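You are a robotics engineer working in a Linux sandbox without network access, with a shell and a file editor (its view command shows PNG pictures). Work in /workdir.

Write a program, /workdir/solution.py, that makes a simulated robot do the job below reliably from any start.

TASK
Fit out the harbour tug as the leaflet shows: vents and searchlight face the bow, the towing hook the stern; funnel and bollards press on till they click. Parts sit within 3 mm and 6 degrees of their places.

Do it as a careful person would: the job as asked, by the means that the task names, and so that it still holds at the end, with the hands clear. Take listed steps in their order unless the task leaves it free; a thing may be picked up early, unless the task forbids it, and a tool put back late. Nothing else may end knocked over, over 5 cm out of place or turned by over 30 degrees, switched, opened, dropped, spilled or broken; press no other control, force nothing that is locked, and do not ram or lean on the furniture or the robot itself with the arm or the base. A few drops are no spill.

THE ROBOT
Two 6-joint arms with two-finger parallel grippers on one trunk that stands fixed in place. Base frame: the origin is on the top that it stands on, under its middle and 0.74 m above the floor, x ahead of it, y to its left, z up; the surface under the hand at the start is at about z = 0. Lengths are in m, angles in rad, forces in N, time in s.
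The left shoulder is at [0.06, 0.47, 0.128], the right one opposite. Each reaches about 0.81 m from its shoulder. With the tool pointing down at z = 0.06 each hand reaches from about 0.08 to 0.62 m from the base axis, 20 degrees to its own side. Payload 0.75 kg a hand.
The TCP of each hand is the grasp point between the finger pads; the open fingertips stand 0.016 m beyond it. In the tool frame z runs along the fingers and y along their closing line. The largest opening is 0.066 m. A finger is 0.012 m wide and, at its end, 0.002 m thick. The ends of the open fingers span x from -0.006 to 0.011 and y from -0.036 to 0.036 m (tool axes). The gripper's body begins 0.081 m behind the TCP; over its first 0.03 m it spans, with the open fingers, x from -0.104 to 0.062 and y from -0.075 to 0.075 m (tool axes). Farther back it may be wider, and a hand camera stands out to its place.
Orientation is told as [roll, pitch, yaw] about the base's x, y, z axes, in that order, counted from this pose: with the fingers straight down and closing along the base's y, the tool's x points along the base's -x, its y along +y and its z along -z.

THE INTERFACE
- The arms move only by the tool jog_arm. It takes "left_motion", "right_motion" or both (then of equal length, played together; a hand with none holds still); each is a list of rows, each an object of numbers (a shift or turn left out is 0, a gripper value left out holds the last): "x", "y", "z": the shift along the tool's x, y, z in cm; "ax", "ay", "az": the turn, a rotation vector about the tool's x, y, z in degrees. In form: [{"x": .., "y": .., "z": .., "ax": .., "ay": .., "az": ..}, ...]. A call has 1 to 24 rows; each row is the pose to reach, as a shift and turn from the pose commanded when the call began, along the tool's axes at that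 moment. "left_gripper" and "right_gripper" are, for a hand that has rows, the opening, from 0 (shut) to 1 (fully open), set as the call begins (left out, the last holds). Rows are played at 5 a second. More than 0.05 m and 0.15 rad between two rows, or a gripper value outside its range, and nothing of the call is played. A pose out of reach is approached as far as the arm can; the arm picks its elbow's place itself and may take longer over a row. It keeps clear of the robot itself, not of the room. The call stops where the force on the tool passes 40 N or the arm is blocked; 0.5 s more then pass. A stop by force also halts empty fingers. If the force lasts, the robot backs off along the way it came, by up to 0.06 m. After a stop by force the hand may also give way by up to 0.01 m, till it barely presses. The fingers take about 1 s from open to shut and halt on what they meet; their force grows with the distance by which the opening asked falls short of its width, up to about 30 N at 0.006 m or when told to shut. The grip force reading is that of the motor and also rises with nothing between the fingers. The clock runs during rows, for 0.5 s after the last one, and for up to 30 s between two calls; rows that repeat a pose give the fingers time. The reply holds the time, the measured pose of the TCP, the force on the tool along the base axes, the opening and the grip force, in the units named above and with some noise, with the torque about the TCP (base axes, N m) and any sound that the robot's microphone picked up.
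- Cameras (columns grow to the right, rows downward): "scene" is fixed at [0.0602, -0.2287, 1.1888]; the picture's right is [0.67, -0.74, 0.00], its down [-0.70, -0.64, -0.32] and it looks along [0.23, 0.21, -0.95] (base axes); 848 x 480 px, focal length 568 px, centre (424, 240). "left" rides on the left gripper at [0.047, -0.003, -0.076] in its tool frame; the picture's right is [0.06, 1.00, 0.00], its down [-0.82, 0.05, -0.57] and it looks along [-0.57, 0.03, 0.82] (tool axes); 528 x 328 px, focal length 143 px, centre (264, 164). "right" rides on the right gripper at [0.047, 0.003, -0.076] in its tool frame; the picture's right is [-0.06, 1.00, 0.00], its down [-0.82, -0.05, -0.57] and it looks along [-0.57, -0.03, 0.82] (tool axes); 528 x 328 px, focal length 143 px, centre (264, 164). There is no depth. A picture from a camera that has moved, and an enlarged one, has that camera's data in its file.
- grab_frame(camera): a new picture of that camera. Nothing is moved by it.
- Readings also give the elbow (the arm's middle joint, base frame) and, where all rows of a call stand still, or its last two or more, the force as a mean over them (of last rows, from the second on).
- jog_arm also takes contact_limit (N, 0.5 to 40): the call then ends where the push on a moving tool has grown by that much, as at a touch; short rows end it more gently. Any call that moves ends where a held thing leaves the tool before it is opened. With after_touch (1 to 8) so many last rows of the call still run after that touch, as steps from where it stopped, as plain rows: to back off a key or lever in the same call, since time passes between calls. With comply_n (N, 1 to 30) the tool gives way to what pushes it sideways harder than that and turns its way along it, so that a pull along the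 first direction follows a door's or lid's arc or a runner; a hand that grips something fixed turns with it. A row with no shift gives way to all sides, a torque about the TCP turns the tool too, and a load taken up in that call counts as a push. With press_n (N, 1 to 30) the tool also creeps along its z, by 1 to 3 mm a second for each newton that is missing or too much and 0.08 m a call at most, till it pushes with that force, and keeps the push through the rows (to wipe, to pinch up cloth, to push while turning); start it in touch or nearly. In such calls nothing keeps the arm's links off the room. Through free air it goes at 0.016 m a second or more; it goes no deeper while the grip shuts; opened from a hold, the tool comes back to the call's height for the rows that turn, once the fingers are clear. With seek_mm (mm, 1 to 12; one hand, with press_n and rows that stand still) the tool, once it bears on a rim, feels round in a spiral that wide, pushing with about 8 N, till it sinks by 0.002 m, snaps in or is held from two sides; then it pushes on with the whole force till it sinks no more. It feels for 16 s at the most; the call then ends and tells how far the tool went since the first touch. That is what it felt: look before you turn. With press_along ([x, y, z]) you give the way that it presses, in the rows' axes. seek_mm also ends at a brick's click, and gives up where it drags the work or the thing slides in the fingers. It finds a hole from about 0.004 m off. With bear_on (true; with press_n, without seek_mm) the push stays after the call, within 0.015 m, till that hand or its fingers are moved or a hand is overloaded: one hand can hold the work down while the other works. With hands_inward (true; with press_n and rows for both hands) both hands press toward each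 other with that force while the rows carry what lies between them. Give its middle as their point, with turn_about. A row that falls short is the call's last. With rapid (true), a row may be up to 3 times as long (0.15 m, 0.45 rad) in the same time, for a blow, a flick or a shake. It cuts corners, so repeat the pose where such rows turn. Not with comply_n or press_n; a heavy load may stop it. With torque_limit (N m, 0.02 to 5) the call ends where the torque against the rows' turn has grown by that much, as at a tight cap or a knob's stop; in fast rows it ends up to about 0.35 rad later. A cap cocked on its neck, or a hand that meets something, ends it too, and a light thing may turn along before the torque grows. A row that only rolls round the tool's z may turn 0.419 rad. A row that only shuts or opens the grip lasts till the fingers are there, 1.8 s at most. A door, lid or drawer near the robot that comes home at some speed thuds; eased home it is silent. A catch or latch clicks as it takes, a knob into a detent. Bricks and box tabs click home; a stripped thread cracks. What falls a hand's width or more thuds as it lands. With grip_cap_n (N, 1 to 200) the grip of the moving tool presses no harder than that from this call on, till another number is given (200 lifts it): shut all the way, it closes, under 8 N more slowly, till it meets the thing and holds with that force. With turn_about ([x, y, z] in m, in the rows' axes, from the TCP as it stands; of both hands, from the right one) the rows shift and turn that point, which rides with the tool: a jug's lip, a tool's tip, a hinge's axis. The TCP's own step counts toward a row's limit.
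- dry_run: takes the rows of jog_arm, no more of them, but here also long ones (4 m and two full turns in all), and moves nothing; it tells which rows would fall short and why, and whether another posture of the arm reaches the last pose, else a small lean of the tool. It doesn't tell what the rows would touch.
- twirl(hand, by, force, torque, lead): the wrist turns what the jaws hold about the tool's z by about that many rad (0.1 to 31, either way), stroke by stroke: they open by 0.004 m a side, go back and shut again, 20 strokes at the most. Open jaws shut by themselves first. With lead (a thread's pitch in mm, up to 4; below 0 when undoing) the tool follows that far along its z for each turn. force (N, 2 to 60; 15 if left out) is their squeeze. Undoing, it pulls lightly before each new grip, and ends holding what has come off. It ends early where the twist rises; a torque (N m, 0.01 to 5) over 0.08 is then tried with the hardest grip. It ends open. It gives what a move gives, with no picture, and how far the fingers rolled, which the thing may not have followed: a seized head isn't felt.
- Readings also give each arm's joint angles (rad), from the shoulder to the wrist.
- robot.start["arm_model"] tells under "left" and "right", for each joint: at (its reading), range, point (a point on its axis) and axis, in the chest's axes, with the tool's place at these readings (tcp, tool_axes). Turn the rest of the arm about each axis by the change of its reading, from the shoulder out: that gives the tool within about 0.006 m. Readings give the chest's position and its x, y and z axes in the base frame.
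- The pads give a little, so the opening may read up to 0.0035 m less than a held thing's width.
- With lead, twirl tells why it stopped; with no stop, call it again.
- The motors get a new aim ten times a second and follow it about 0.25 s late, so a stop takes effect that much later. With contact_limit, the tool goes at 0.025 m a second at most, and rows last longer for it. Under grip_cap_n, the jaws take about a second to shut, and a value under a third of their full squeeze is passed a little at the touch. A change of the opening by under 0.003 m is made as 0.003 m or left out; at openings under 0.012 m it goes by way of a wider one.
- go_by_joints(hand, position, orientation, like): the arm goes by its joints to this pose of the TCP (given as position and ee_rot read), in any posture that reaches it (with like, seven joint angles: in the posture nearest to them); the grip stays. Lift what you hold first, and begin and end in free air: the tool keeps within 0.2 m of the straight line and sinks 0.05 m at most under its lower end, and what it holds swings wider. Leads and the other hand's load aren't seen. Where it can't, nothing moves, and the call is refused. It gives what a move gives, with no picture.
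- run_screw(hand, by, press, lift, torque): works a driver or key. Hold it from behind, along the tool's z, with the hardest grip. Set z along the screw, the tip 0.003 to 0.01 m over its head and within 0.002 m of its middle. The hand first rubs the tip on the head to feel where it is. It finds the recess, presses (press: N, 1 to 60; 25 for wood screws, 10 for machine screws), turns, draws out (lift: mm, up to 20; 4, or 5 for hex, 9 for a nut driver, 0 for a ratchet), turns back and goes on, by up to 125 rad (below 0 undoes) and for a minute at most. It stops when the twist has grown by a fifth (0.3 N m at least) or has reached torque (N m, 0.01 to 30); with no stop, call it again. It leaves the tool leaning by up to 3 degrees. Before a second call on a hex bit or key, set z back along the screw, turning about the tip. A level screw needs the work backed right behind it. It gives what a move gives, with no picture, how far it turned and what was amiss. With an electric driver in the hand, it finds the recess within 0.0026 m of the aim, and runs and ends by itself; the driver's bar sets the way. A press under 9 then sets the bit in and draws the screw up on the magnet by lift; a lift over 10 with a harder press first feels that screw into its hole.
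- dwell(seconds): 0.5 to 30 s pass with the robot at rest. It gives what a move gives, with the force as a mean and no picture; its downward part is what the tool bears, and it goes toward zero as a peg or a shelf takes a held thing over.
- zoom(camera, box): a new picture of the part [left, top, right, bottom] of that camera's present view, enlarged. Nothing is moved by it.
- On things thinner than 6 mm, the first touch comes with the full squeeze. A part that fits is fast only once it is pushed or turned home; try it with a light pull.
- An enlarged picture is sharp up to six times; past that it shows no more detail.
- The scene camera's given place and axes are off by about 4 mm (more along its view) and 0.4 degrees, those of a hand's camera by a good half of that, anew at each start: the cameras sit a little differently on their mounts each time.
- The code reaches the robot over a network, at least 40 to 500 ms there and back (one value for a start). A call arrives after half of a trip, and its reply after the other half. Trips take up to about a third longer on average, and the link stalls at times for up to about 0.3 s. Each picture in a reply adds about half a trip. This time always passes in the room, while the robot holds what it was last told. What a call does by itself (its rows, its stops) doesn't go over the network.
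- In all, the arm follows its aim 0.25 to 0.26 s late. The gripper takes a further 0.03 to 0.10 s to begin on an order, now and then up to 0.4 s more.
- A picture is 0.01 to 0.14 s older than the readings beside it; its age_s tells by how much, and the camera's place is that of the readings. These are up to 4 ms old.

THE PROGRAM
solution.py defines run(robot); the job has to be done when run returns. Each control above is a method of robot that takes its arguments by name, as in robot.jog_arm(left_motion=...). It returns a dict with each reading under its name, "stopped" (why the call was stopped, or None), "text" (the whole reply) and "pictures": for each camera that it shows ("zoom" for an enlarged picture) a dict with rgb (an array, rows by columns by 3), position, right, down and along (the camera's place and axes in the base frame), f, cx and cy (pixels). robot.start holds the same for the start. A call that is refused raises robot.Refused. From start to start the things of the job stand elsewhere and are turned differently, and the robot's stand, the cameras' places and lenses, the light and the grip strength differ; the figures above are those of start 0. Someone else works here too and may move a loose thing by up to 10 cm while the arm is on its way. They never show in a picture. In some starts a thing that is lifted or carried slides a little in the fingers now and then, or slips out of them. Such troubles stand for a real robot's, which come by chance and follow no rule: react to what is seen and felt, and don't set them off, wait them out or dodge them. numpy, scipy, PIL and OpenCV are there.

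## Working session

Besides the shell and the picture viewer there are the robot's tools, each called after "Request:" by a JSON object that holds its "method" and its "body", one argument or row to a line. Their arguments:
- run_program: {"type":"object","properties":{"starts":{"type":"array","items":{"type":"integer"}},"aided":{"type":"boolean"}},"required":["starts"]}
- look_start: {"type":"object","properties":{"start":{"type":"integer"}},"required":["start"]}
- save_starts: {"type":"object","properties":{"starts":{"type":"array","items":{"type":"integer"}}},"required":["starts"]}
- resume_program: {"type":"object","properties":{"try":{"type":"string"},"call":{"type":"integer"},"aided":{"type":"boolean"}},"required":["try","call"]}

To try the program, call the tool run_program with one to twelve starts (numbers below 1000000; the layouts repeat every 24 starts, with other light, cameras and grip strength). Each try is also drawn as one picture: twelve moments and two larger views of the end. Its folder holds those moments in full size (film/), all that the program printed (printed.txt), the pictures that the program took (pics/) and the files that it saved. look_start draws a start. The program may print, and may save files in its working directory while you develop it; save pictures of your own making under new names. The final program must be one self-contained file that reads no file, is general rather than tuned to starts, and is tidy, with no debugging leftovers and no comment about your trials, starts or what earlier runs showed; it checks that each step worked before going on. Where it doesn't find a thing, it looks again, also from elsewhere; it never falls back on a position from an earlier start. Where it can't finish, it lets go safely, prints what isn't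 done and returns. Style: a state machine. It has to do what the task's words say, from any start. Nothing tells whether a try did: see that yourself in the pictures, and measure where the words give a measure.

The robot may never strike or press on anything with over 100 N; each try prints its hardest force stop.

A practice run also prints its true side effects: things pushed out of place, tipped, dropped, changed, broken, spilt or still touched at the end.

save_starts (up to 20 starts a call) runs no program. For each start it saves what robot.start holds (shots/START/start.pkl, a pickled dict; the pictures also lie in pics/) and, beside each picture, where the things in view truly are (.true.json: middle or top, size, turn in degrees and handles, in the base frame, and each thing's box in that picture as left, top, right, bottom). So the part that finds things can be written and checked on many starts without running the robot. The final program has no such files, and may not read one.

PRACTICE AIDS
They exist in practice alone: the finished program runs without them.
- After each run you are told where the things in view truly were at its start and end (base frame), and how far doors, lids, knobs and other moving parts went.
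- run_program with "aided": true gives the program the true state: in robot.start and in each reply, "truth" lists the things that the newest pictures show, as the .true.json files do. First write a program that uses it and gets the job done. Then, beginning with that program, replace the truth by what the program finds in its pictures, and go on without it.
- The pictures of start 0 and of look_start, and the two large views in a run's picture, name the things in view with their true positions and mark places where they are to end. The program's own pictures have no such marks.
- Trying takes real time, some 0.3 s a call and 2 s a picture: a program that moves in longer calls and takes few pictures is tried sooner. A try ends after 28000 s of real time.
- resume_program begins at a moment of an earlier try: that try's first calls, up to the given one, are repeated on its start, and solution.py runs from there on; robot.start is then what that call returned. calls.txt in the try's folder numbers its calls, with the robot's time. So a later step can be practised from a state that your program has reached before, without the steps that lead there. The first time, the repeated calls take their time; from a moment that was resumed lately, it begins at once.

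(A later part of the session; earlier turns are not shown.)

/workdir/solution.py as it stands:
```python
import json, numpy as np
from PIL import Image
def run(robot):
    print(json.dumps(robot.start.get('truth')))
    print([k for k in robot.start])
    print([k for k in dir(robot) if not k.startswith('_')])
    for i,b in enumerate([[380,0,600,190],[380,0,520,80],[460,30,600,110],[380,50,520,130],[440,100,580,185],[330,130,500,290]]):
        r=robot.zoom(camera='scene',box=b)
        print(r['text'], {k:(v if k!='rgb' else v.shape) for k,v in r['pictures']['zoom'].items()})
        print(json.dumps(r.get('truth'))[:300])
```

View /workdir/runs/002_start0/film.png

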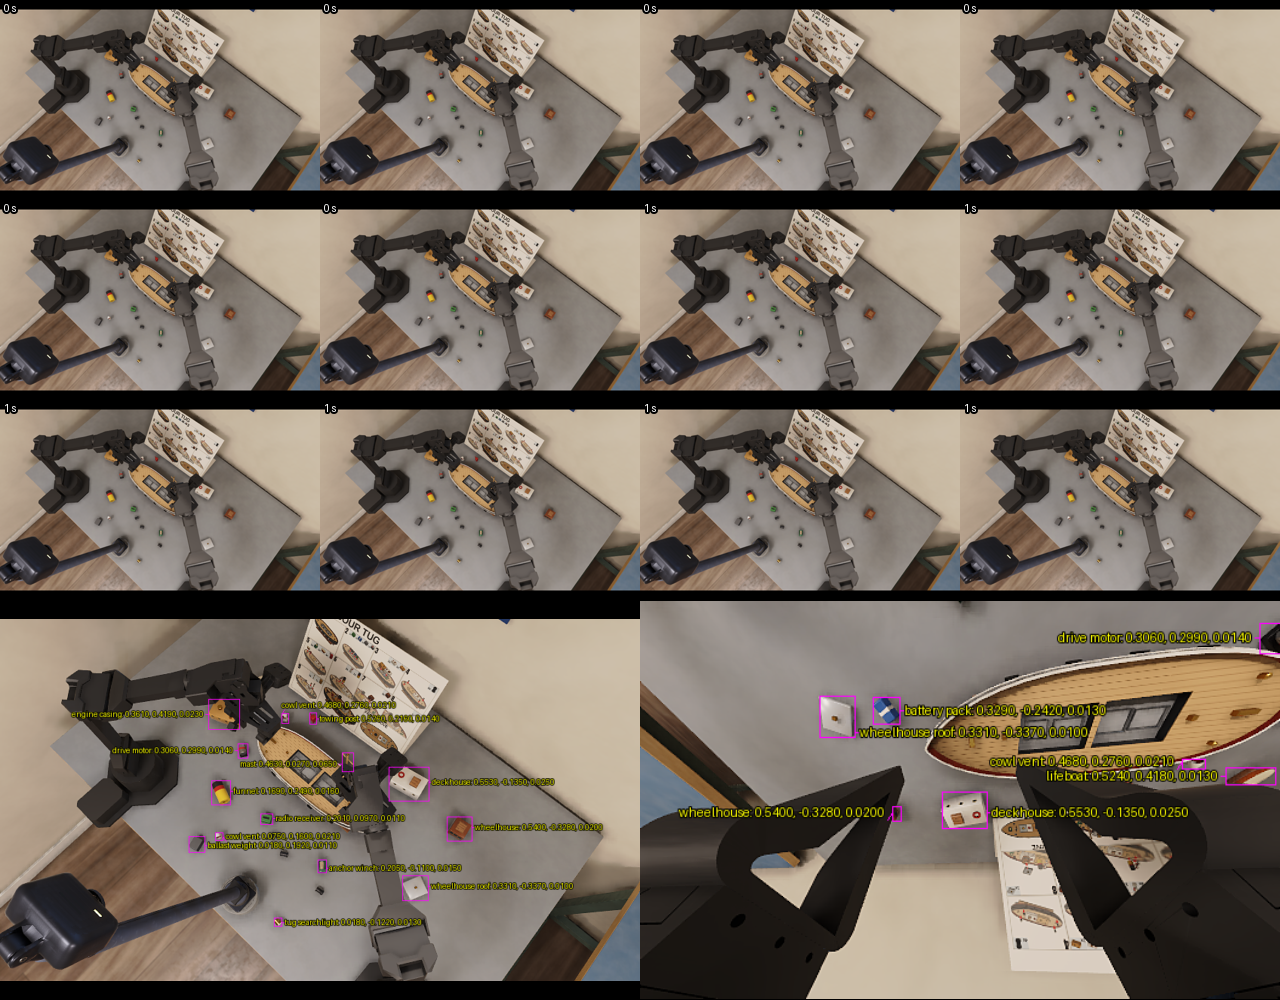

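View /workdir/runs/002_start0/pics/002_zoom.png

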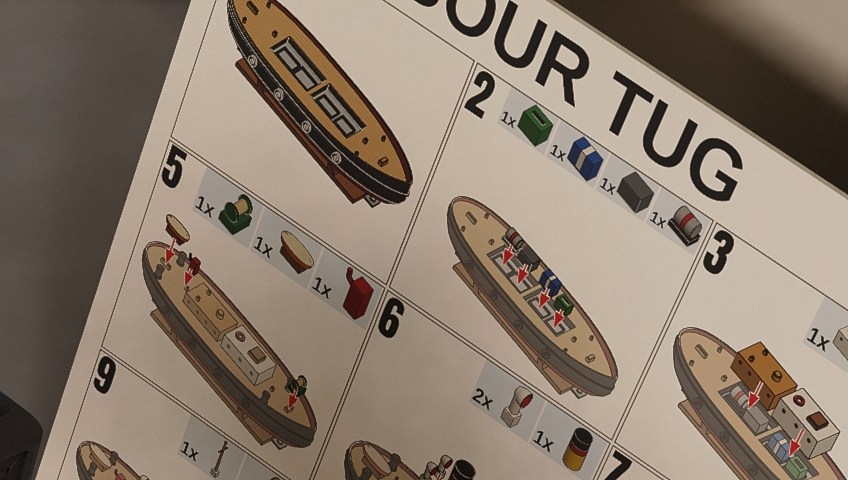

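View /workdir/runs/002_start0/pics/004_zoom.png

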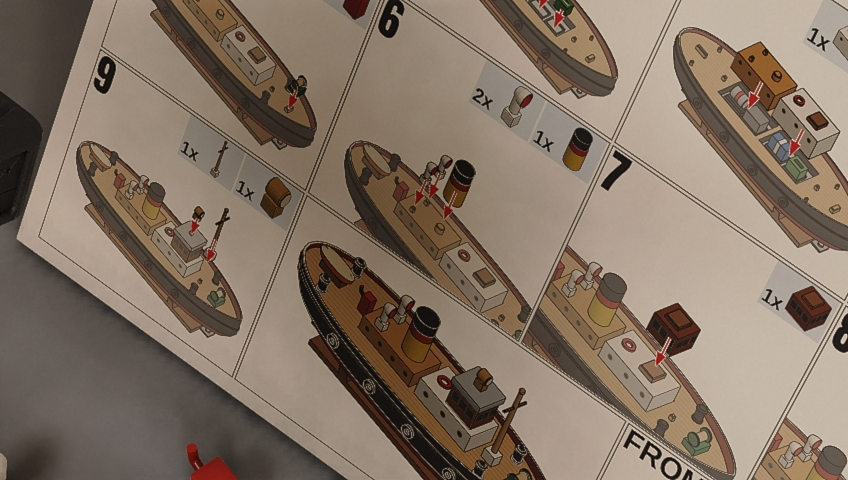

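View /workdir/runs/002_start0/pics/006_zoom.png

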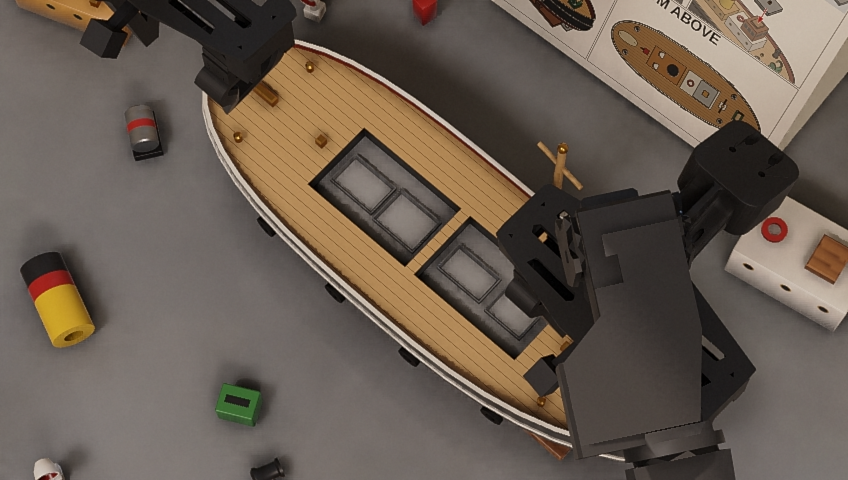

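```bash
cd /workdir; python3 -c "
import json,pickle,numpy as np
from collections import defaultdict
D=defaultdict(list)
for i in range(12):
    t=json.load(open(f'shots/{i}/pics/000_scene.true.json'))['things']
    s=pickle.load(open(f'shots/{i}/start.pkl','rb'))
    p=s['pictures']
    print(i,len(t),'scene',p['scene']['position'],p['scene']['along'],p['scene']['f'],p['scene']['rgb'].shape,'| hand f',p['left']['f'],p['right']['f'],p['left']['rgb'].shape,'L',s['left_position'],'R',s['right_position'], s['arm_model']['left']['point'][1], s['arm_model']['right']['point'][1], s['chest position'])
    for o in t: D[o['name']].append((o['centre'],o['tilt'],o['size']))
for n,v in D.items():
    print(n, set(tuple(a[2]) for a in v), 'tilt',[a[1] for a in v])
    print('   ',[(a[0][0],a[0][1]) for a in v])
"
python3 -c "
from PIL import Image
ims=[Image.open(f'shots/{i}/pics/000_scene.png') for i in range(7,12)]
W,H=ims[0].size
m=Image.new('RGB',(W*2,H*3))
for i,im in enumerate(ims): m.paste(im,((i%2)*W,(i//2)*H))
m.save('m1.png')
"
```

```text
0 16 scene [ 0.0602 -0.2287  1.1888] [ 0.2339  0.211  -0.9491] 568.1 (480, 848, 3) | hand f 142.6 142.6 (328, 528, 3) L [0.3028, 0.1827, 0.299] R [0.3334, -0.114, 0.2537] [0.06, 0.47, 0.0] [0.06, -0.47, 0.0] [-0.0001, -0.0001, 0.128]
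1 16 scene [ 0.0747 -0.0761  1.1287] [ 0.1928  0.0245 -0.9809] 558.8 (480, 848, 3) | hand f 142.6 142.6 (328, 528, 3) L [0.3328, 0.2535, 0.2818] R [0.3006, -0.4703, 0.3243] [0.06, 0.47, 0.0] [0.06, -0.47, 0.0] [0.0001, -0.0001, 0.128]
2 16 scene [0.1269 0.153  1.1106] [ 0.1277 -0.1611 -0.9786] 561.5 (480, 848, 3) | hand f 142.6 142.6 (328, 528, 3) L [0.3311, 0.1208, 0.2536] R [0.3303, -0.1218, 0.2536] [0.06, 0.47, 0.0] [0.06, -0.47, 0.0] [-0.0002, -0.0001, 0.128]
3 16 scene [-0.0386  0.294   1.502 ] [ 0.2251 -0.1846 -0.9567] 659.4 (480, 848, 3) | hand f 142.6 142.6 (328, 528, 3) L [0.3224, 0.1428, 0.254] R [0.3339, -0.1137, 0.2536] [0.06, 0.47, 0.0] [0.06, -0.47, 0.0] [-0.0002, 0.0002, 0.128]
4 16 scene [-0.5264 -0.5588  0.5587] [ 0.7162  0.5748 -0.3958] 659.4 (480, 848, 3) | hand f 142.6 142.6 (328, 528, 3) L [0.3253, 0.1352, 0.2532] R [0.3237, -0.1402, 0.2785] [0.06, 0.47, 0.0] [0.06, -0.47, 0.0] [0.0001, -0.0001, 0.1279]
5 16 scene [0.0151 0.1833 1.1368] [ 0.2385 -0.1896 -0.9524] 630.7 (480, 848, 3) | hand f 142.6 142.6 (328, 528, 3) L [0.3003, 0.4701, 0.3057] R [0.2911, -0.3006, 0.3116] [0.06, 0.47, 0.0] [0.06, -0.47, 0.0] [-0.0001, 0.0, 0.128]
6 16 scene [-0.0702 -0.0028  1.1395] [ 0.2465  0.0332 -0.9686] 538.6 (480, 848, 3) | hand f 142.6 142.6 (328, 528, 3) L [0.3059, 0.1767, 0.2539] R [0.2872, -0.0348, 0.2534] [0.06, 0.47, 0.0] [0.06, -0.47, 0.0] [0.0, 0.0, 0.1279]
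7 16 scene [0.037  0.2355 1.0635] [ 0.1253 -0.1798 -0.9757] 572.5 (480, 848, 3) | hand f 142.6 142.6 (328, 528, 3) L [0.316, 0.1576, 0.2855] R [0.3345, -0.1135, 0.2529] [0.06, 0.47, 0.0] [0.06, -0.47, 0.0] [-0.0, -0.0001, 0.1278]
8 16 scene [-0.1429 -0.1287  1.4435] [ 0.2596  0.0668 -0.9634] 650.0 (480, 848, 3) | hand f 142.6 142.6 (328, 528, 3) L [0.3424, 0.0833, 0.2525] R [0.35, -0.2986, 0.2957] [0.06, 0.47, 0.0] [0.06, -0.47, 0.0] [0.0002, -0.0, 0.1279]
9 16 scene [0.0672 0.0512 1.1148] [ 0.2132 -0.0035 -0.977 ] 608.7 (480, 848, 3) | hand f 142.6 142.6 (328, 528, 3) L [0.2726, 0.0941, 0.2755] R [0.3299, -0.124, 0.2535] [0.06, 0.47, 0.0] [0.06, -0.47, 0.0] [0.0001, 0.0001, 0.1281]
10 16 scene [-0.0572  0.3331  1.1169] [ 0.1811 -0.3083 -0.9339] 643.0 (480, 848, 3) | hand f 142.6 142.6 (328, 528, 3) L [0.3206, 0.1477, 0.2803] R [0.3236, -0.1402, 0.2534] [0.06, 0.47, 0.0] [0.06, -0.47, 0.0] [-0.0001, -0.0, 0.1281]
11 16 scene [-0.0437 -0.2515  1.0373] [ 0.1852  0.2187 -0.9581] 466.7 (480, 848, 3) | hand f 142.6 142.6 (328, 528, 3) L [0.2866, 0.0326, 0.2524] R [0.3229, -0.2653, 0.2796] [0.06, 0.47, 0.0] [0.06, -0.47, 0.0] [-0.0002, 0.0, 0.128]
ballast weight {(0.034, 0.026, 0.022)} tilt [0, 0, 0, 0, 0, 0, 0, 0, 0, 0, 0, 0]
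    [(0.018, 0.192), (0.21, 0.341), (0.125, -0.012), (0.126, -0.041), (0.394, 0.202), (0.157, -0.073), (0.128, 0.272), (0.14, 0.234), (0.078, -0.078), (0.233, -0.091), (0.122, 0.011), (0.226, 0.144)]
drive motor {(0.035, 0.022, 0.028)} tilt [0, 0, 0, 0, 0, 0, 0, 0, 0, 0, 0, 0]
    [(0.306, 0.299), (0.057, 0.148), (0.274, 0.407), (0.334, 0.391), (0.277, 0.121), (0.35, 0.221), (0.168, -0.005), (0.337, 0.423), (0.517, 0.038), (0.397, 0.235), (0.206, 0.201), (0.439, 0.121)]
battery pack {(0.035, 0.019, 0.026)} tilt [0, 0, 0, 0, 0, 0, 0, 0, 0, 0, 0, 0]
    [(0.329, -0.242), (0.483, 0.123), (0.496, -0.105), (0.254, -0.283), (0.467, -0.208), (0.208, 0.014), (0.443, -0.191), (0.12, -0.15), (0.26, -0.082), (0.189, 0.028), (0.093, -0.172), (0.053, -0.095)]
radio receiver {(0.028, 0.022, 0.021)} tilt [0, 0, 0, 0, 0, 0, 0, 0, 0, 0, 0, 0]
    [(0.201, 0.097), (0.287, 0.1), (0.167, -0.349), (0.207, 0.166), (0.094, -0.175), (0.223, -0.073), (0.249, 0.21), (0.088, -0.243), (0.239, -0.001), (0.122, -0.064), (0.16, -0.061), (0.252, -0.448)]
engine casing {(0.092, 0.058, 0.046)} tilt [0, 0, 0, 0, 0, 0, 0, 0, 0, 0, 0, 0]
    [(0.361, 0.419), (0.414, 0.354), (0.463, 0.346), (0.133, 0.069), (0.073, 0.104), (0.445, 0.07), (0.259, 0.353), (0.286, 0.304), (0.395, 0.362), (0.368, 0.398), (0.313, 0.321), (0.204, 0.275)]
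cowl vent {(0.015, 0.017, 0.042)} tilt [0, 0, 0, 0, 0, 0, 0, 0, 0, 0, 0, 0, 0, 0, 0, 0, 0, 0, 0, 0, 0, 0, 0]
    [(0.075, 0.16), (0.468, 0.276), (0.264, 0.341), (0.099, 0.348), (0.491, 0.14), (0.495, 0.21), (0.271, 0.173), (0.39, 0.397), (0.445, 0.191), (0.293, 0.262), (0.046, 0.12), (0.429, 0.235), (0.082, -0.01), (0.026, 0.187), (0.155, 0.334), (0.224, 0.292), (0.477, 0.158), (0.498, 0.075), (0.184, 0.128), (0.105, 0.18), (0.213, 0.265), (0.207, -0.143), (0.201, 0.03)]
deckhouse {(0.092, 0.058, 0.05)} tilt [0, 0, 0, 0, 0, 0, 0, 0, 0, 0, 0, 0]
    [(0.553, -0.135), (0.345, -0.263), (0.493, 0.005), (0.567, -0.317), (0.121, -0.029), (0.078, -0.279), (0.47, -0.329), (0.3, -0.248), (0.49, -0.063), (0.425, -0.357), (0.214, -0.239), (0.369, -0.358)]
wheelhouse {(0.044, 0.046, 0.039)} tilt [0, 0, 0, 0, 0, 0, 0, 0, 0, 0, 0, 0]
    [(0.54, -0.328), (0.208, -0.11), (0.259, -0.357), (0.124, -0.124), (0.435, -0.307), (0.303, -0.481), (0.436, -0.081), (0.164, 0.004), (0.414, -0.364), (0.265, 0.132), (0.421, -0.064), (0.142, -0.302)]
wheelhouse roof {(0.05, 0.054, 0.019)} tilt [0, 0, 0, 0, 0, 0, 0, 0, 0, 0, 0, 0]
    [(0.331, -0.337), (0.179, -0.309), (0.211, -0.203), (0.254, -0.036), (0.582, -0.312), (0.434, -0.249), (-0.022, -0.203), (0.412, -0.036), (0.32, -0.336), (0.07, -0.236), (0.536, -0.248), (-0.051, -0.285)]
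tug searchlight {(0.015, 0.015, 0.027)} tilt [0, 0, 0, 0, 0, 0, 0, 0, 0, 0, 0, 0]
    [(0.018, -0.122), (0.22, -0.022), (0.203, -0.097), (0.491, -0.192), (0.421, -0.412), (0.091, -0.047), (0.19, 0.045), (0.399, -0.243), (0.21, -0.194), (0.324, -0.34), (0.168, -0.118), (0.232, -0.015)]
mast {(0.018, 0.044, 0.131)} tilt [0, 0, 0, 0, 0, 0, 0, 0, 0, 0, 0]
    [(0.463, 0.027), (0.552, -0.3), (0.448, -0.222), (0.365, -0.206), (0.336, -0.325), (0.268, -0.317), (0.249, -0.269), (0.358, 0.039), (0.454, -0.223), (0.42, 0.024), (0.44, -0.249)]
anchor winch {(0.022, 0.032, 0.029)} tilt [0, 0, 0, 0, 0, 0, 0, 0, 0, 0, 0, 0]
    [(0.205, -0.11), (0.429, -0.186), (0.094, -0.159), (0.504, -0.14), (0.235, -0.12), (0.241, -0.254), (0.13, -0.242), (0.169, -0.225), (0.145, -0.266), (0.236, -0.251), (0.026, -0.119), (0.195, -0.201)]
towing post {(0.024, 0.014, 0.028)} tilt [0, 0, 0, 0, 0, 0, 0, 0, 0, 0, 0, 0]
    [(0.526, 0.216), (0.496, -0.016), (0.154, 0.321), (0.27, 0.126), (0.193, 0.183), (0.221, -0.125), (0.238, -0.124), (0.166, 0.069), (0.145, 0.146), (0.485, -0.103), (0.377, 0.132), (0.153, -0.03)]
lifeboat {(0.056, 0.025, 0.026)} tilt [0, 0, 0, 0, 0, 0, 0, 0, 0, 0, 0, 0]
    [(0.524, 0.418), (0.228, 0.248), (0.2, -0.045), (0.09, 0.341), (0.272, 0.333), (0.088, 0.187), (0.179, 0.16), (0.401, 0.187), (0.481, 0.299), (0.269, 0.322), (-0.007, 0.177), (0.426, -0.001)]
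funnel {(0.032, 0.032, 0.062)} tilt [90, 90, 90, 90, 90, 90, 90, 90, 90, 90, 90, 90]
    [(0.169, 0.249), (0.489, 0.043), (0.252, 0.264), (0.477, 0.124), (0.467, 0.263), (0.193, 0.171), (0.431, 0.125), (0.214, 0.445), (0.254, 0.166), (0.223, 0.395), (0.367, 0.056), (0.331, 0.233)]
deck bollard {(0.015, 0.015, 0.022)} tilt [90, 90]
    [(0.07, 0.224), (0.296, -0.188)]
```

View /workdir/m1.png

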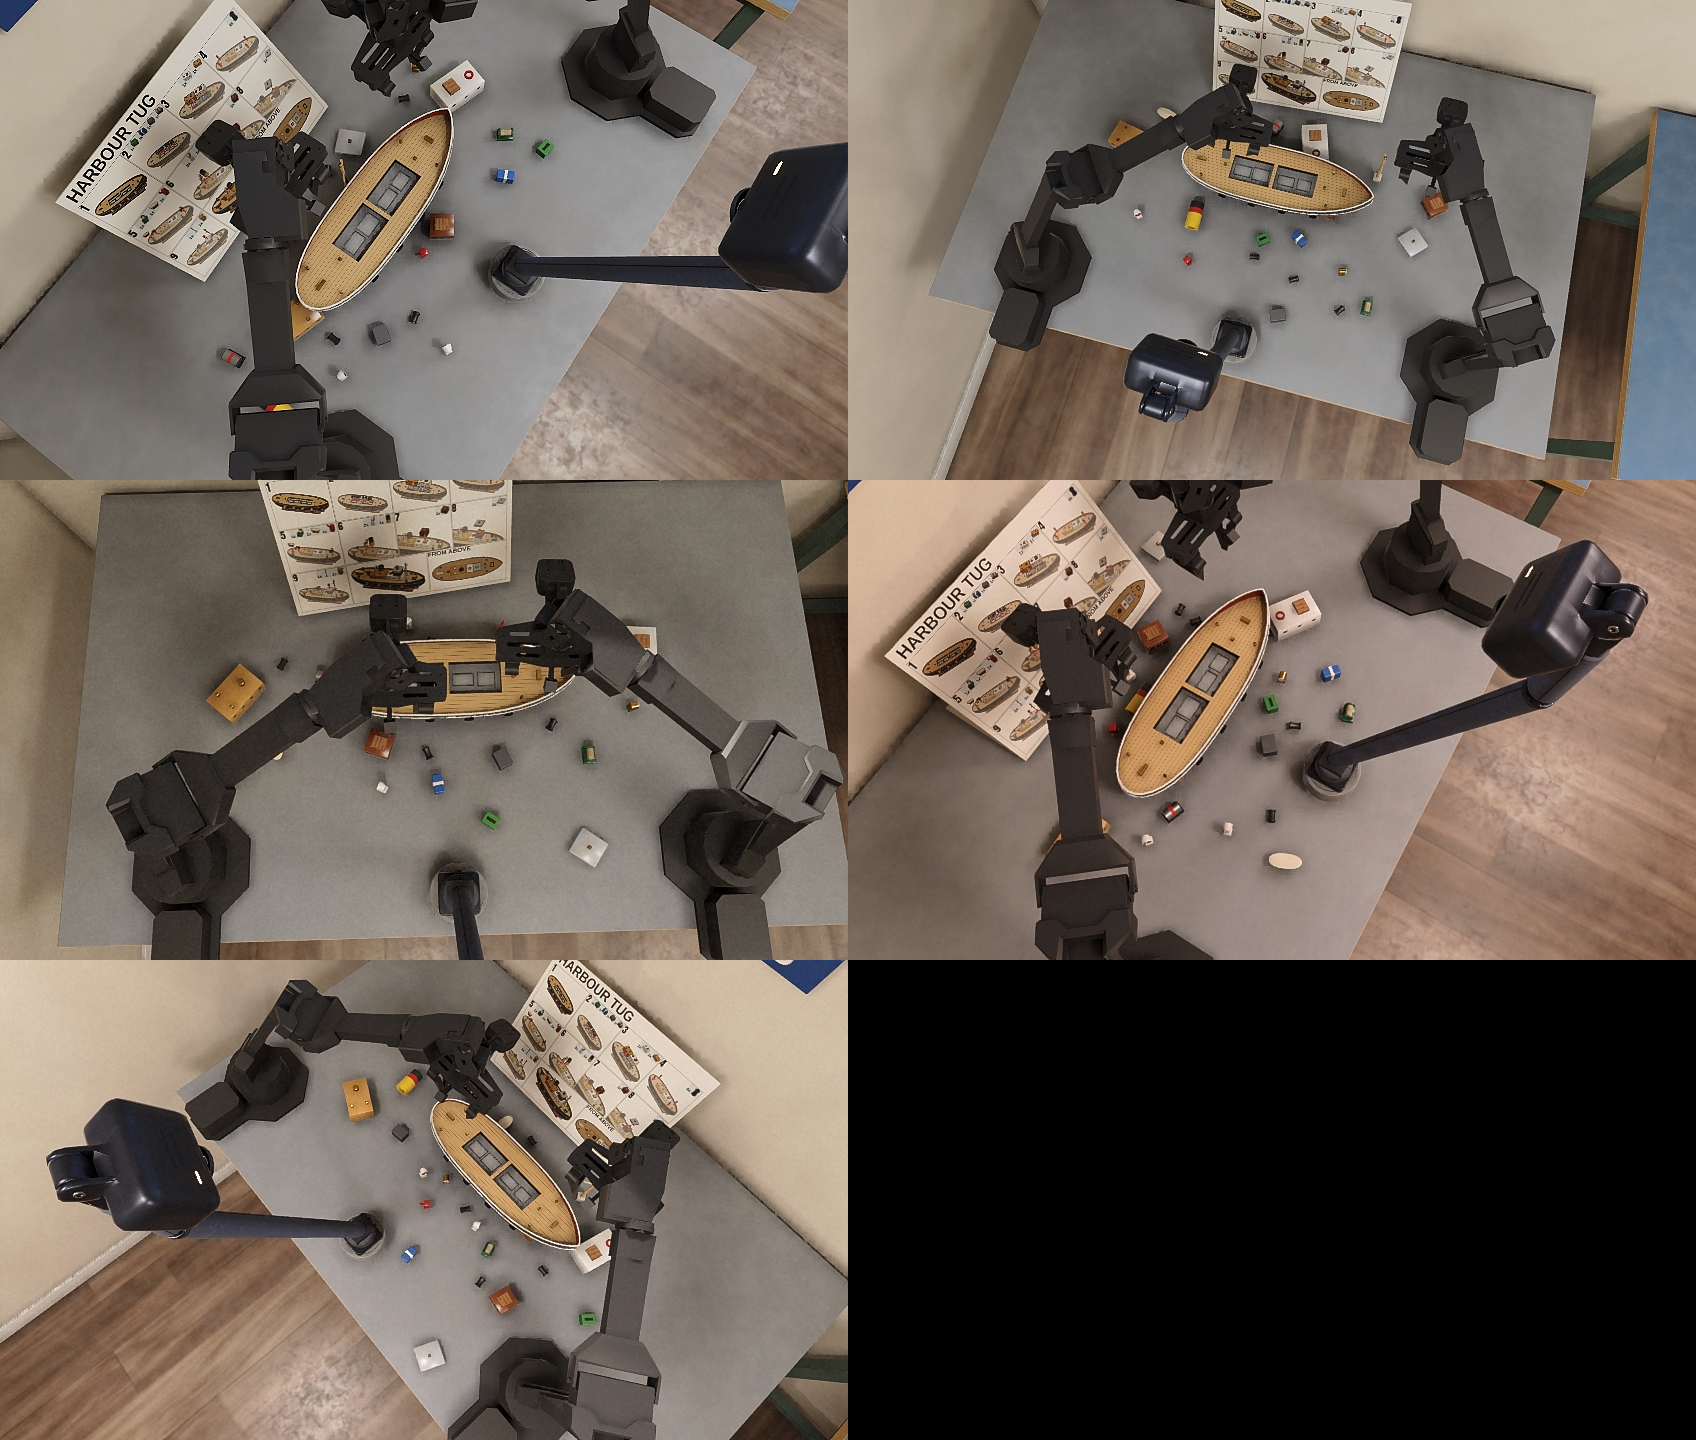

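```bash
cd /workdir; pip list 2>/dev/null | head -40; which gcc g++ cc; mkdir -p dev; cat > dev/base0.py <<'E'
import json, time, os, pickle, numpy as np
from scipy.spatial.transform import Rotation as Rot
DOWN=np.diag([-1.,1.,-1.])
def R_of(rpy): return Rot.from_euler('xyz',rpy).as_matrix()@DOWN
def rpy_of(R): return Rot.from_matrix(R@DOWN).as_euler('xyz').tolist()
def pose(r,h): return np.array(r[h+'_position']), R_of(r[h+'_ee_rot'])
def rows_to(p0,R0,p1,R1,step=0.04,ang=0.12,nmin=1):
    d=R0.T@(p1-p0); w=Rot.from_matrix(R0.T@R1).as_rotvec()
    n=max(nmin,int(np.ceil(max(np.linalg.norm(d)/step,np.linalg.norm(w)/ang))))
    return [dict(zip(['x','y','z','ax','ay','az'],[float(v) for v in list(d*100*k/n)+list(np.degrees(w)*k/n)])) for k in range(1,n+1)]
E
cat dev/base0.py > solution.py; cat >> solution.py <<'E'
def run(robot):
    print(os.getcwd(), os.listdir('.'), os.path.exists('/workdir/dev'), os.cpu_count())
    def T(name,**k):
        t=time.time()
        try: r=getattr(robot,name)(**k)
        except robot.Refused as e:
            print(name,'refused',e); return
        print('==',name,round(time.time()-t,2),list(r.get('pictures',{})),[x for x in r if x not in robot.start]); print(r['text'])
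        return r
    r=robot.start
    p,R=pose(r,'left')
    r=T('jog_arm',left_motion=rows_to(p,R,p+[0,0.1,0.0],R))
    r=T('dwell',seconds=0.5)
    r=T('go_by_joints',hand='right',position=[0.25,-0.4,0.3],orientation=[0,0,0])
    r=T('grab_frame',camera='left')
    r=T('dry_run',left_motion=[dict(x=-50)])
    r=T('go_by_joints',hand='left',position=[0.42,0.08,0.27],orientation=[0,-0.5,0])
    r=T('grab_frame',camera='left')
    r=T('zoom',camera='left',box=[164,0,364,124])
    r=T('jog_arm',left_motion=[dict(x=0)],right_motion=[dict(x=0)],left_gripper=0,right_gripper=0.5)
    r=T('jog_arm',left_motion=[dict(z=1)],contact_limit=5)
E
```

```text
which: no gcc in (/usr/local/sbin:/usr/local/bin:/usr/sbin:/usr/bin:/sbin:/bin)
which: no g++ in (/usr/local/sbin:/usr/local/bin:/usr/sbin:/usr/bin:/sbin:/bin)
which: no cc in (/usr/local/sbin:/usr/local/bin:/usr/sbin:/usr/bin:/sbin:/bin)
```

Request:
{"method": "run_program", "body": {
  "starts": [0]
}}

```text
start 0: the program ran to its end; ended at 9 s after 10 calls; force stops 0; side effects: none; picture: runs/003_start0/film.png
truly, at the start (base frame, m): ballast weight middle [0.018, 0.192, 0.011], turned -165.0 degrees; drive motor middle [0.306, 0.299, 0.014], turned -124.0 degrees; battery pack middle [0.329, -0.242, 0.013], turned 24.0 degrees; radio receiver middle [0.201, 0.097, 0.011], turned -62.0 degrees; engine casing middle [0.361, 0.419, 0.023], turned 109.0 degrees; cowl vent middle [0.075, 0.16, 0.021], turned -115.0 degrees; cowl vent middle [0.468, 0.276, 0.021], turned -164.0 degrees; deckhouse middle [0.553, -0.135, 0.025], turned -80.0 degrees; wheelhouse middle [0.54, -0.328, 0.02], turned -83.0 degrees; wheelhouse roof middle [0.331, -0.337, 0.01], turned 64.0 degrees; tug searchlight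 middle [0.018, -0.122, 0.013], turned -95.0 degrees; mast middle [0.463, 0.027, 0.065], turned 172.0 degrees; anchor winch middle [0.205, -0.11, 0.015], turned 132.0 degrees; towing post middle [0.526, 0.216, 0.014], turned -101.0 degrees; lifeboat middle [0.524, 0.418, 0.013], turned -30.0 degrees; funnel middle [0.169, 0.249, 0.016], turned 69.0 degrees
truly, at the end (base frame, m): ballast weight middle [0.018, 0.192, 0.011], turned -165.0 degrees; drive motor middle [0.306, 0.299, 0.014], turned -124.0 degrees; battery pack middle [0.329, -0.242, 0.013], turned 24.0 degrees; radio receiver middle [0.201, 0.097, 0.011], turned -62.0 degrees; engine casing middle [0.361, 0.419, 0.023], turned 109.0 degrees; cowl vent middle [0.075, 0.16, 0.021], turned -115.0 degrees; cowl vent middle [0.468, 0.276, 0.021], turned -164.0 degrees; deckhouse middle [0.553, -0.135, 0.025], turned -80.0 degrees; wheelhouse middle [0.54, -0.328, 0.02], turned -83.0 degrees; wheelhouse roof middle [0.331, -0.337, 0.01], turned 64.0 degrees; tug searchlight middle [0.018, -0.122, 0.013], turned -95.0 degrees; mast middle [0.463, 0.027, 0.065], turned 172.0 degrees; anchor winch middle [0.205, -0.11, 0.015], turned 132.0 degrees; towing post middle [0.526, 0.216, 0.014], turned -101.0 degrees; lifeboat middle [0.524, 0.418, 0.013], turned -30.0 degrees; funnel middle [0.169, 0.249, 0.016], turned 69.0 degrees
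0.1621, 0.3192, 0.374]
right_position: [0.2522, -0.399, 0.2971]
right_ee_rot: [-0.002, 0.012, -0.002]
right_force: [6.0, 2.8, 3.9]
right_wrist_torque: [0.01, -0.23, 0.0]
right_grip_width: 0.066
right_finger_force: 0.0
right_joint angles: [0.351, -0.471, 0.0, 1.792, 0.003, 1.834, 0.353]
right_elbow: [-0.0178, -0.4989, 0.4221]
chest position: [-0.0001, -0.0001, 0.128]
chest axes: [[1.0, 0.0, 0.0], [0.0, 1.0, 0.0], [0.0, 0.0, 1.0]]
== grab_frame 0.87 ['left'] ['taken']
taken
== zoom 0.42 ['zoom'] ['2.64 times; it has an f, cx and cy of its own']
2.64 times; it has an f, cx and cy of its own
== jog_arm 0.9 [] ['left_mean force', 'right_mean force', "left joints allow a turn about the tool's z of", "right joints allow a turn about the tool's z of"]
time: 7.7
left_position: [0.4191, 0.0779, 0.2606]
left_ee_rot: [0.012, -0.485, -0.009]
left_force: [2.9, -6.6, 6.2]
left_mean force: [2.27, -3.67, 3.27]
left_wrist_torque: [0.18, 0.21, 0.1]
left_grip_width: 0.0
left_finger_force: 20.9
left_joint angles: [0.976, 0.442, 0.0, 0.916, -0.401, 1.51, 0.939]
left_elbow: [0.1621, 0.3192, 0.374]
right_position: [0.2521, -0.3988, 0.2971]
right_ee_rot: [-0.004, 0.01, 0.0]
right_force: [6.3, 1.0, 4.0]
right_mean force: [6.48, 1.8, 4.31]
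right_wrist_torque: [0.18, -0.24, 0.06]
right_grip_width: 0.033
right_finger_force: 0.0
right_joint angles: [0.354, -0.473, 0.0, 1.792, 0.0, 1.834, 0.354]
right_elbow: [-0.0178, -0.4989, 0.4221]
left joints allow a turn about the tool's z of: [3.84, -2.094]
right joints allow a turn about the tool's z of: [2.618, -3.316]
chest position: [-0.0001, -0.0001, 0.128]
chest axes: [[1.0, 0.0, 0.0], [0.0, 1.0, 0.0], [0.0, 0.0, 1.0]]
== jog_arm 0.59 [] ["left joints allow a turn about the tool's z of"]
time: 8.8
left_position: [0.4247, 0.0794, 0.2539]
left_ee_rot: [0.012, -0.488, -0.008]
left_force: [4.3, -7.0, 5.9]
left_wrist_torque: [0.25, 0.1, 0.13]
left_grip_width: 0.0
left_finger_force: 20.8
left_joint angles: [0.965, 0.44, 0.0, 0.942, -0.401, 1.478, 0.939]
left_elbow: [0.163, 0.3208, 0.3739]
right_position: [0.2521, -0.3988, 0.2971]
right_ee_rot: [-0.004, 0.01, 0.0]
right_force: [7.1, 1.6, 4.0]
right_wrist_torque: [0.2, -0.2, 0.05]
right_grip_width: 0.033
right_finger_force: 0.1
right_joint angles: [0.354, -0.473, 0.0, 1.792, 0.0, 1.834, 0.354]
right_elbow: [-0.0178, -0.4989, 0.4221]
left joints allow a turn about the tool's z of: [3.84, -2.094]
chest position: [-0.0001, -0.0001, 0.128]
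chest axes: [[1.0, 0.0, 0.0], [0.0, 1.0, 0.0], [0.0, 0.0, 1.0]]
```

```bash
cd /workdir; grep -v -E "^(right|chest|left_(wrist|elbow|grip|finger))" runs/003_start0/printed.txt | cut -c1-260 | head -40; ls runs/003_start0 runs/003_start0/pics; python3 -c "
import pkgutil; print(sorted(m.name for m in pkgutil.iter_modules() if 'site-packages' in str(m.module_finder)))"
```

```text
/workdir/runs/003_start0 ['.link', 'solution.py', 'printed.txt', 'pics'] True 2
== jog_arm 0.72 [] ["left joints allow a turn about the tool's z of"]
time: 1.2
left_position: [0.3049, 0.2801, 0.2975]
left_ee_rot: [0.011, 0.016, 0.0]
left_force: [8.0, -6.4, 8.2]
left_joint angles: [0.658, -0.129, 0.0, 1.485, 0.002, 1.805, 0.658]
left joints allow a turn about the tool's z of: [3.665, -2.269]
== dwell 0.57 [] ['left_mean force', 'right_mean force']
time: 2.3
left_position: [0.3046, 0.2803, 0.2972]
left_ee_rot: [0.011, 0.016, -0.002]
left_force: [8.0, -6.5, 7.5]
left_mean force: [8.88, -7.33, 7.18]
left_joint angles: [0.658, -0.129, 0.0, 1.487, 0.002, 1.803, 0.656]
== go_by_joints 1.05 [] []
time: 4.0
left_position: [0.3046, 0.2803, 0.2973]
left_ee_rot: [0.011, 0.016, -0.002]
left_force: [7.5, -6.2, 6.5]
left_joint angles: [0.658, -0.131, 0.0, 1.487, 0.002, 1.803, 0.656]
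== grab_frame 0.36 ['left'] ['taken']
taken
== dry_run 0.17 [] ['left hand would fall short']
left hand would fall short: row 1 (row 1: joint 5 at its end (1 is at the shoulder); short by 0.303 m and 0.0 rad; no clear posture reaches the last pose from here)
== go_by_joints 0.9 [] []
time: 5.8
left_position: [0.4173, 0.0803, 0.2598]
left_ee_rot: [0.028, -0.475, -0.015]
left_force: [-9.7, 14.1, -7.6]
left_joint angles: [0.976, 0.442, 0.0, 0.916, -0.401, 1.525, 0.932]
== grab_frame 0.87 ['left'] ['taken']
taken
== zoom 0.42 ['zoom'] ['2.64 times; it has an f, cx and cy of its own']
2.64 times; it has an f, cx and cy of its own
== jog_arm 0.9 [] ['left_mean force', 'right_mean force', "left joints allow a turn about the tool's z of", "right joints allow a turn about the tool's z of"]
time: 7.7
left_position: [0.4191, 0.0779, 0.2606]
left_ee_rot: [0.012, -0.485, -0.009]
left_force: [2.9, -6.6, 6.2]
runs/003_start0:
calls.txt
film
film.png
pics
printed.txt
solution.py

runs/003_start0/pics:
000_left.json
000_left.png
000_right.json
000_right.png
000_scene.json
000_scene.png
004_left.json
004_left.png
008_left.json
008_left.png
009_zoom.json
009_zoom.png
['OpenGL', 'PIL', 'absl', 'etils', 'fsspec', 'glfw', 'importlib_resources', 'mujoco', 'numpy', 'scipy', 'typing_extensions', 'zipp']
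```

```bash
cd /workdir; cat > dev/k0.py <<'E'
import pickle, numpy as np
from scipy.spatial.transform import Rotation as Rot
np.set_printoptions(precision=4,suppress=True)
for st in (0,1,5):
  s=pickle.load(open(f'shots/{st}/start.pkl','rb'))
  for h in ('left','right'):
    m=s['arm_model'][h]
    P=np.array(m['point']);A=np.array(m['axis']);q=np.array(m['at']);tcp=np.array(m['tcp']);Rt=np.array(m['tool_axes']).T
    for j in range(6,-1,-1):
        if j==2: continue
        R=Rot.from_rotvec(-q[j]*A[j]/np.linalg.norm(A[j])).as_matrix()
        for k in range(j+1,7):
            P[k]=P[j]+R@(P[k]-P[j]);A[k]=R@A[k]
        tcp=P[j]+R@(tcp-P[j]);Rt=R@Rt
    if st==0: print(h);print(np.c_[P,A]);
    print(h,tcp,Rt.T.ravel())
E
python3 dev/k0.py
```

```text
left
[[ 0.06    0.47   -0.048   0.      0.     -1.    ]
 [ 0.06    0.47   -0.     -0.      1.      0.    ]
 [ 0.06    0.47   -0.      0.      0.      0.    ]
 [ 0.1195  0.47    0.3    -0.      1.      0.    ]
 [ 0.1196  0.47    0.5    -0.0001 -0.0001 -1.    ]
 [ 0.1195  0.47    0.6    -0.0001  1.     -0.    ]
 [ 0.1195  0.47    0.7049 -0.0001 -0.     -1.    ]]
left [0.1195 0.47   0.7999] [ 1.     -0.0008  0.0008  0.0008  1.     -0.0001 -0.0007  0.      1.    ]
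right
[[ 0.06   -0.47   -0.048   0.      0.      1.    ]
 [ 0.06   -0.47    0.      0.      1.      0.    ]
 [ 0.06   -0.47    0.      0.      0.      0.    ]
 [ 0.1195 -0.47    0.3     0.      1.     -0.    ]
 [ 0.1195 -0.47    0.5     0.0001 -0.      1.    ]
 [ 0.1195 -0.47    0.6     0.0001  1.      0.0001]
 [ 0.1195 -0.47    0.7049  0.     -0.0001  1.    ]]
right [ 0.1195 -0.4701  0.7999] [ 1.      0.0007  0.0007 -0.0008  1.      0.0002 -0.0007 -0.0001  1.    ]
left [0.1195 0.47   0.7998] [ 1.     -0.001   0.0008  0.001   1.      0.0001 -0.0008  0.      1.    ]
right [ 0.1195 -0.47    0.7998] [ 1.      0.0008  0.0007 -0.0008  1.     -0.0002 -0.0007  0.0001  1.    ]
left [0.1195 0.47   0.7997] [ 1.     -0.0007  0.0008  0.0007  1.     -0.0001 -0.0008  0.0001  1.    ]
right [ 0.1194 -0.47    0.7998] [ 1.      0.0008  0.0008 -0.0007  1.     -0.0001 -0.0008  0.0001  1.    ]
```

```bash
cd /workdir; cat > dev/x0.py <<'E'
import json, time, os, pickle, numpy as np, cv2
from scipy.spatial.transform import Rotation as Rot
np.set_printoptions(precision=4,suppress=True,linewidth=160)
DOWN=np.diag([-1.,1.,-1.])
def R_of(rpy): return Rot.from_euler('xyz',rpy).as_matrix()@DOWN
def rpy_of(R): return Rot.from_matrix(R@DOWN).as_euler('xyz').tolist()
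def rx(a): c,s=np.cos(a),np.sin(a); return np.array([[1,0,0],[0,c,-s],[0,s,c]])
def ry(a): c,s=np.cos(a),np.sin(a); return np.array([[c,0,s],[0,1,0],[-s,0,c]])
def rz(a): c,s=np.cos(a),np.sin(a); return np.array([[c,-s,0],[s,c,0],[0,0,1]])
SH={'left':np.array([.06,.47,.128]),'right':np.array([.06,-.47,.128])}
SG={'left':-1,'right':1}
LIM=np.array([[-3.054,3.054],[-1.815,1.2217],[0.035,3.1067],[-3.054,3.054],[-1.8326,2.199],[-3.054,3.054]])
def fk(h,q):
    s=SG[h]; R=rz(s*q[0])@ry(q[1]); p=SH[h]+R@[.0595,0,.3]; R=R@ry(q[2]); p=p+R@[0,0,.3]
    R=R@rz(s*q[3])@ry(q[4])@rz(s*q[5]); return p+R@[0,0,.2],R
def ik(h,p,R):
    s=SG[h]; w=p-R[:,2]*.2-SH[h]; a=np.arctan2(w[1],w[0]); r=np.hypot(w[0],w[1]); L=np.hypot(.0595,.3); b=np.arctan2(.0595,.3)
    d=np.hypot(r,w[2]); c=(d*d-L*L-.09)/(2*L*.3)
    if abs(c)>1: return None
    e=np.arccos(c); q2=np.arctan2(r,w[2])-np.arctan2(.3*np.sin(e),L+.3*np.cos(e))-b; q3=e+b
    M=(rz(a)@ry(q2+q3)).T@R
    q5=np.arccos(np.clip(M[2,2],-1,1)); q4=np.arctan2(M[1,2],M[0,2]); q6=np.arctan2(M[2,1],-M[2,0])
    return np.array([s*a,q2,q3,s*q4,q5,s*q6])
def margin(q): return -1 if q is None else min((q-LIM[:,0]).min(),(LIM[:,1]-q).min())
CAMP={'left':np.array([.047,-.003,-.076]),'right':np.array([.047,.003,-.076])}
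CAMZ={'left':np.array([-.57,.03,.82]),'right':np.array([-.57,-.03,.82])}
def project(pic,P):
    P=np.asarray(P,float)-pic['position']; z=P@pic['along']
    return np.stack([pic['cx']+pic['f']*(P@pic['right'])/z,pic['cy']+pic['f']*(P@pic['down'])/z],-1)
class X:
    def __init__(s,robot):
        s.robot=robot; s.r=robot.start; s.n=0; s.truth=robot.start.get('truth')
    def pose(s,h): return np.array(s.r[h+'_position']),R_of(s.r[h+'_ee_rot'])
    def q(s,h): return np.array(s.r[h+'_joint angles'])[[0,1,3,4,5,6]]
    def go(s,h,p,R):
        q=ik(h,np.array(p),R)
        s.r=s.robot.go_by_joints(hand=h,position=[float(v) for v in p],orientation=rpy_of(R),like=[float(v) for v in np.insert(q,2,0)])
        s.cmd=getattr(s,'cmd',{}); s.cmd[h]=(np.array(p,float),R)
    def line(s,h,p1,R1,step=.04,ang=.12,grip=None,hold=0,**k):
        p0,R0=s.cmd[h]; p1=np.array(p1,float)
        d=R0.T@(p1-p0); w=Rot.from_matrix(R0.T@R1).as_rotvec()
        n=max(1,int(np.ceil(max(np.linalg.norm(d)/step,np.linalg.norm(w)/ang))))
        if n+hold>24:
            s.line(h,(p0+p1)/2,R0@Rot.from_rotvec(w/2).as_matrix(),step,ang,grip); return s.line(h,p1,R1,step,ang,grip,hold,**k)
        rows=[dict(zip(['x','y','z','ax','ay','az'],[float(v) for v in list(d*100*i/n)+list(np.degrees(w)*i/n)])) for i in list(range(1,n+1))+[n]*hold]
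        a={h+'_motion':rows}; a.update(k)
        if grip is not None: a[h+'_gripper']=grip
        s.r=s.robot.jog_arm(**a); s.cmd[h]=(p1,R1)
        if s.r['stopped']: print('STOP',s.r['stopped'])
    def snap(s,cam,name,box=None):
        r=s.robot.grab_frame(camera=cam) if box is None else s.robot.zoom(camera=cam,box=[float(v) for v in box])
        pic=list(r['pictures'].values())[0]; d=dict(pic); d['cam']=cam; d['read']={k:v for k,v in s.r.items() if k not in('pictures','text','truth')}; d['truth']=r.get('truth')
        os.makedirs('d',exist_ok=True); pickle.dump(d,open(f'd/{name}.pkl','wb')); cv2.imwrite(f'd/{name}.png',pic['rgb'][...,::-1]); return pic
E
cat dev/x0.py > solution.py; cat >> solution.py <<'E'
def run(robot):
    x=X(robot)
    for h in ('left','right'):
        print(x.q(h), ik(h,*x.pose(h)), fk(h,x.q(h))[0], x.pose(h)[0])
    x.go('left',[0.2,0.62,0.3],R_of([0,0,0.5])); x.go('right',[0.2,-0.62,0.3],R_of([0,0,-0.5]))
    S=x.snap('scene','scene')
    k=0
    for v in range(20,300,70):
        for u in range(40,330,130):
            x.snap('scene',f'leaf{k}',[u,v,u+141.3,v+80]); k+=1
    k=0
    for v in range(100,310,70):
        for u in (280,350):
            x.snap('scene',f'hull{k}',[u,v,u+141.3,v+80]); k+=1
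E
```

```text
(no output)
```

Request:
{"method": "run_program", "body": {
  "starts": [7],
  "aided": true
}}

```text
start 7: the program ran to its end; ended at 9 s after 21 calls; force stops 0; side effects: none; picture: runs/004_start7/film.png
truly, at the start (base frame, m): ballast weight middle [0.14, 0.234, 0.011], turned -35.0 degrees; drive motor middle [0.337, 0.423, 0.014], turned 7.0 degrees; battery pack middle [0.12, -0.15, 0.013], turned -154.0 degrees; radio receiver middle [0.088, -0.243, 0.011], turned 82.0 degrees; engine casing middle [0.286, 0.304, 0.023], turned 73.0 degrees; cowl vent middle [0.026, 0.187, 0.021], turned -28.0 degrees; cowl vent middle [0.155, 0.334, 0.021], turned -108.0 degrees; deckhouse middle [0.3, -0.248, 0.025], turned 72.0 degrees; wheelhouse middle [0.164, 0.004, 0.02], turned -56.0 degrees; wheelhouse roof middle [0.412, -0.036, 0.01], turned 115.0 degrees; tug searchlight middle [0.399, -0.243, 0.013], turned 29.0 degrees; mast middle [0.358, 0.039, 0.065], turned 44.0 degrees; anchor winch middle [0.169, -0.225, 0.015], turned 126.0 degrees; towing post middle [0.166, 0.069, 0.014], turned -125.0 degrees; lifeboat middle [0.401, 0.187, 0.013], turned 93.0 degrees; funnel middle [0.214, 0.445, 0.016], turned 0.0 degrees
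truly, at the end (base frame, m): ballast weight middle [0.14, 0.234, 0.011], turned -35.0 degrees; drive motor middle [0.337, 0.423, 0.014], turned 7.0 degrees; battery pack middle [0.12, -0.15, 0.013], turned -154.0 degrees; radio receiver middle [0.088, -0.243, 0.011], turned 82.0 degrees; engine casing middle [0.286, 0.304, 0.023], turned 73.0 degrees; cowl vent middle [0.026, 0.187, 0.021], turned -28.0 degrees; cowl vent middle [0.155, 0.334, 0.021], turned -108.0 degrees; deckhouse middle [0.3, -0.248, 0.025], turned 72.0 degrees; wheelhouse middle [0.164, 0.004, 0.02], turned -56.0 degrees; wheelhouse roof middle [0.412, -0.036, 0.01], turned 115.0 degrees; tug searchlight middle [0.399, -0.243, 0.013], turned 29.0 degrees; mast middle [0.358, 0.039, 0.065], turned 44.0 degrees; anchor winch middle [0.169, -0.225, 0.015], turned 126.0 degrees; towing post middle [0.166, 0.069, 0.014], turned -125.0 degrees; lifeboat middle [0.401, 0.187, 0.013], turned 93.0 degrees; funnel middle [0.214, 0.445, 0.016], turned 0.0 degrees
[0.885 0.194 1.127 0.    1.836 0.88 ] [ 0.8846  0.1943  1.1251 -0.0007  1.8371  0.8804] [0.3157 0.1575 0.2851] [0.316  0.1576 0.2855]
[0.916 0.354 1.    0.    1.803 0.908] [0.9144 0.3548 1.0002 0.0005 1.8022 0.9075] [ 0.3339 -0.1133  0.2533] [ 0.3345 -0.1135  0.2529]
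```

```bash
cd /workdir; cat > dev/mos.py <<'E'
import pickle,glob,sys,numpy as np,cv2
def mosaic(run,pref,S=6):
    sc=pickle.load(open(f'{run}/d/scene.pkl','rb'))
    M=cv2.resize(sc['rgb'],None,fx=S,fy=S,interpolation=cv2.INTER_CUBIC)
    for f in sorted(glob.glob(f'{run}/d/{pref}*.pkl')):
        p=pickle.load(open(f,'rb')); k=sc['f']*S/p['f']
        A=np.array([[k,0,sc['cx']*S-k*p['cx']],[0,k,sc['cy']*S-k*p['cy']]])
        W=cv2.warpAffine(p['rgb'],A,M.shape[1::-1],flags=cv2.INTER_CUBIC); m=cv2.warpAffine(np.full(p['rgb'].shape[:2],255,np.uint8),A,M.shape[1::-1])
        m=cv2.erode(m,np.ones((5,5)))==255
        M[m]=W[m]
    return M
if __name__=='__main__':
    M=mosaic('runs/004_start7','[lh]')
    cv2.imwrite('t_mos.png',M[...,::-1])
    src=np.float32([[55,203],[226,10],[329,104],[207,281]])*6
    H=cv2.getPerspectiveTransform(src,np.float32([[0,0],[1900,0],[1900,1400],[0,1400]]))
    cv2.imwrite('t_leaf.png',cv2.warpPerspective(M,H,(1900,1400),flags=cv2.INTER_CUBIC)[...,::-1])
E
python3 dev/mos.py
```

```text
(no output)
```

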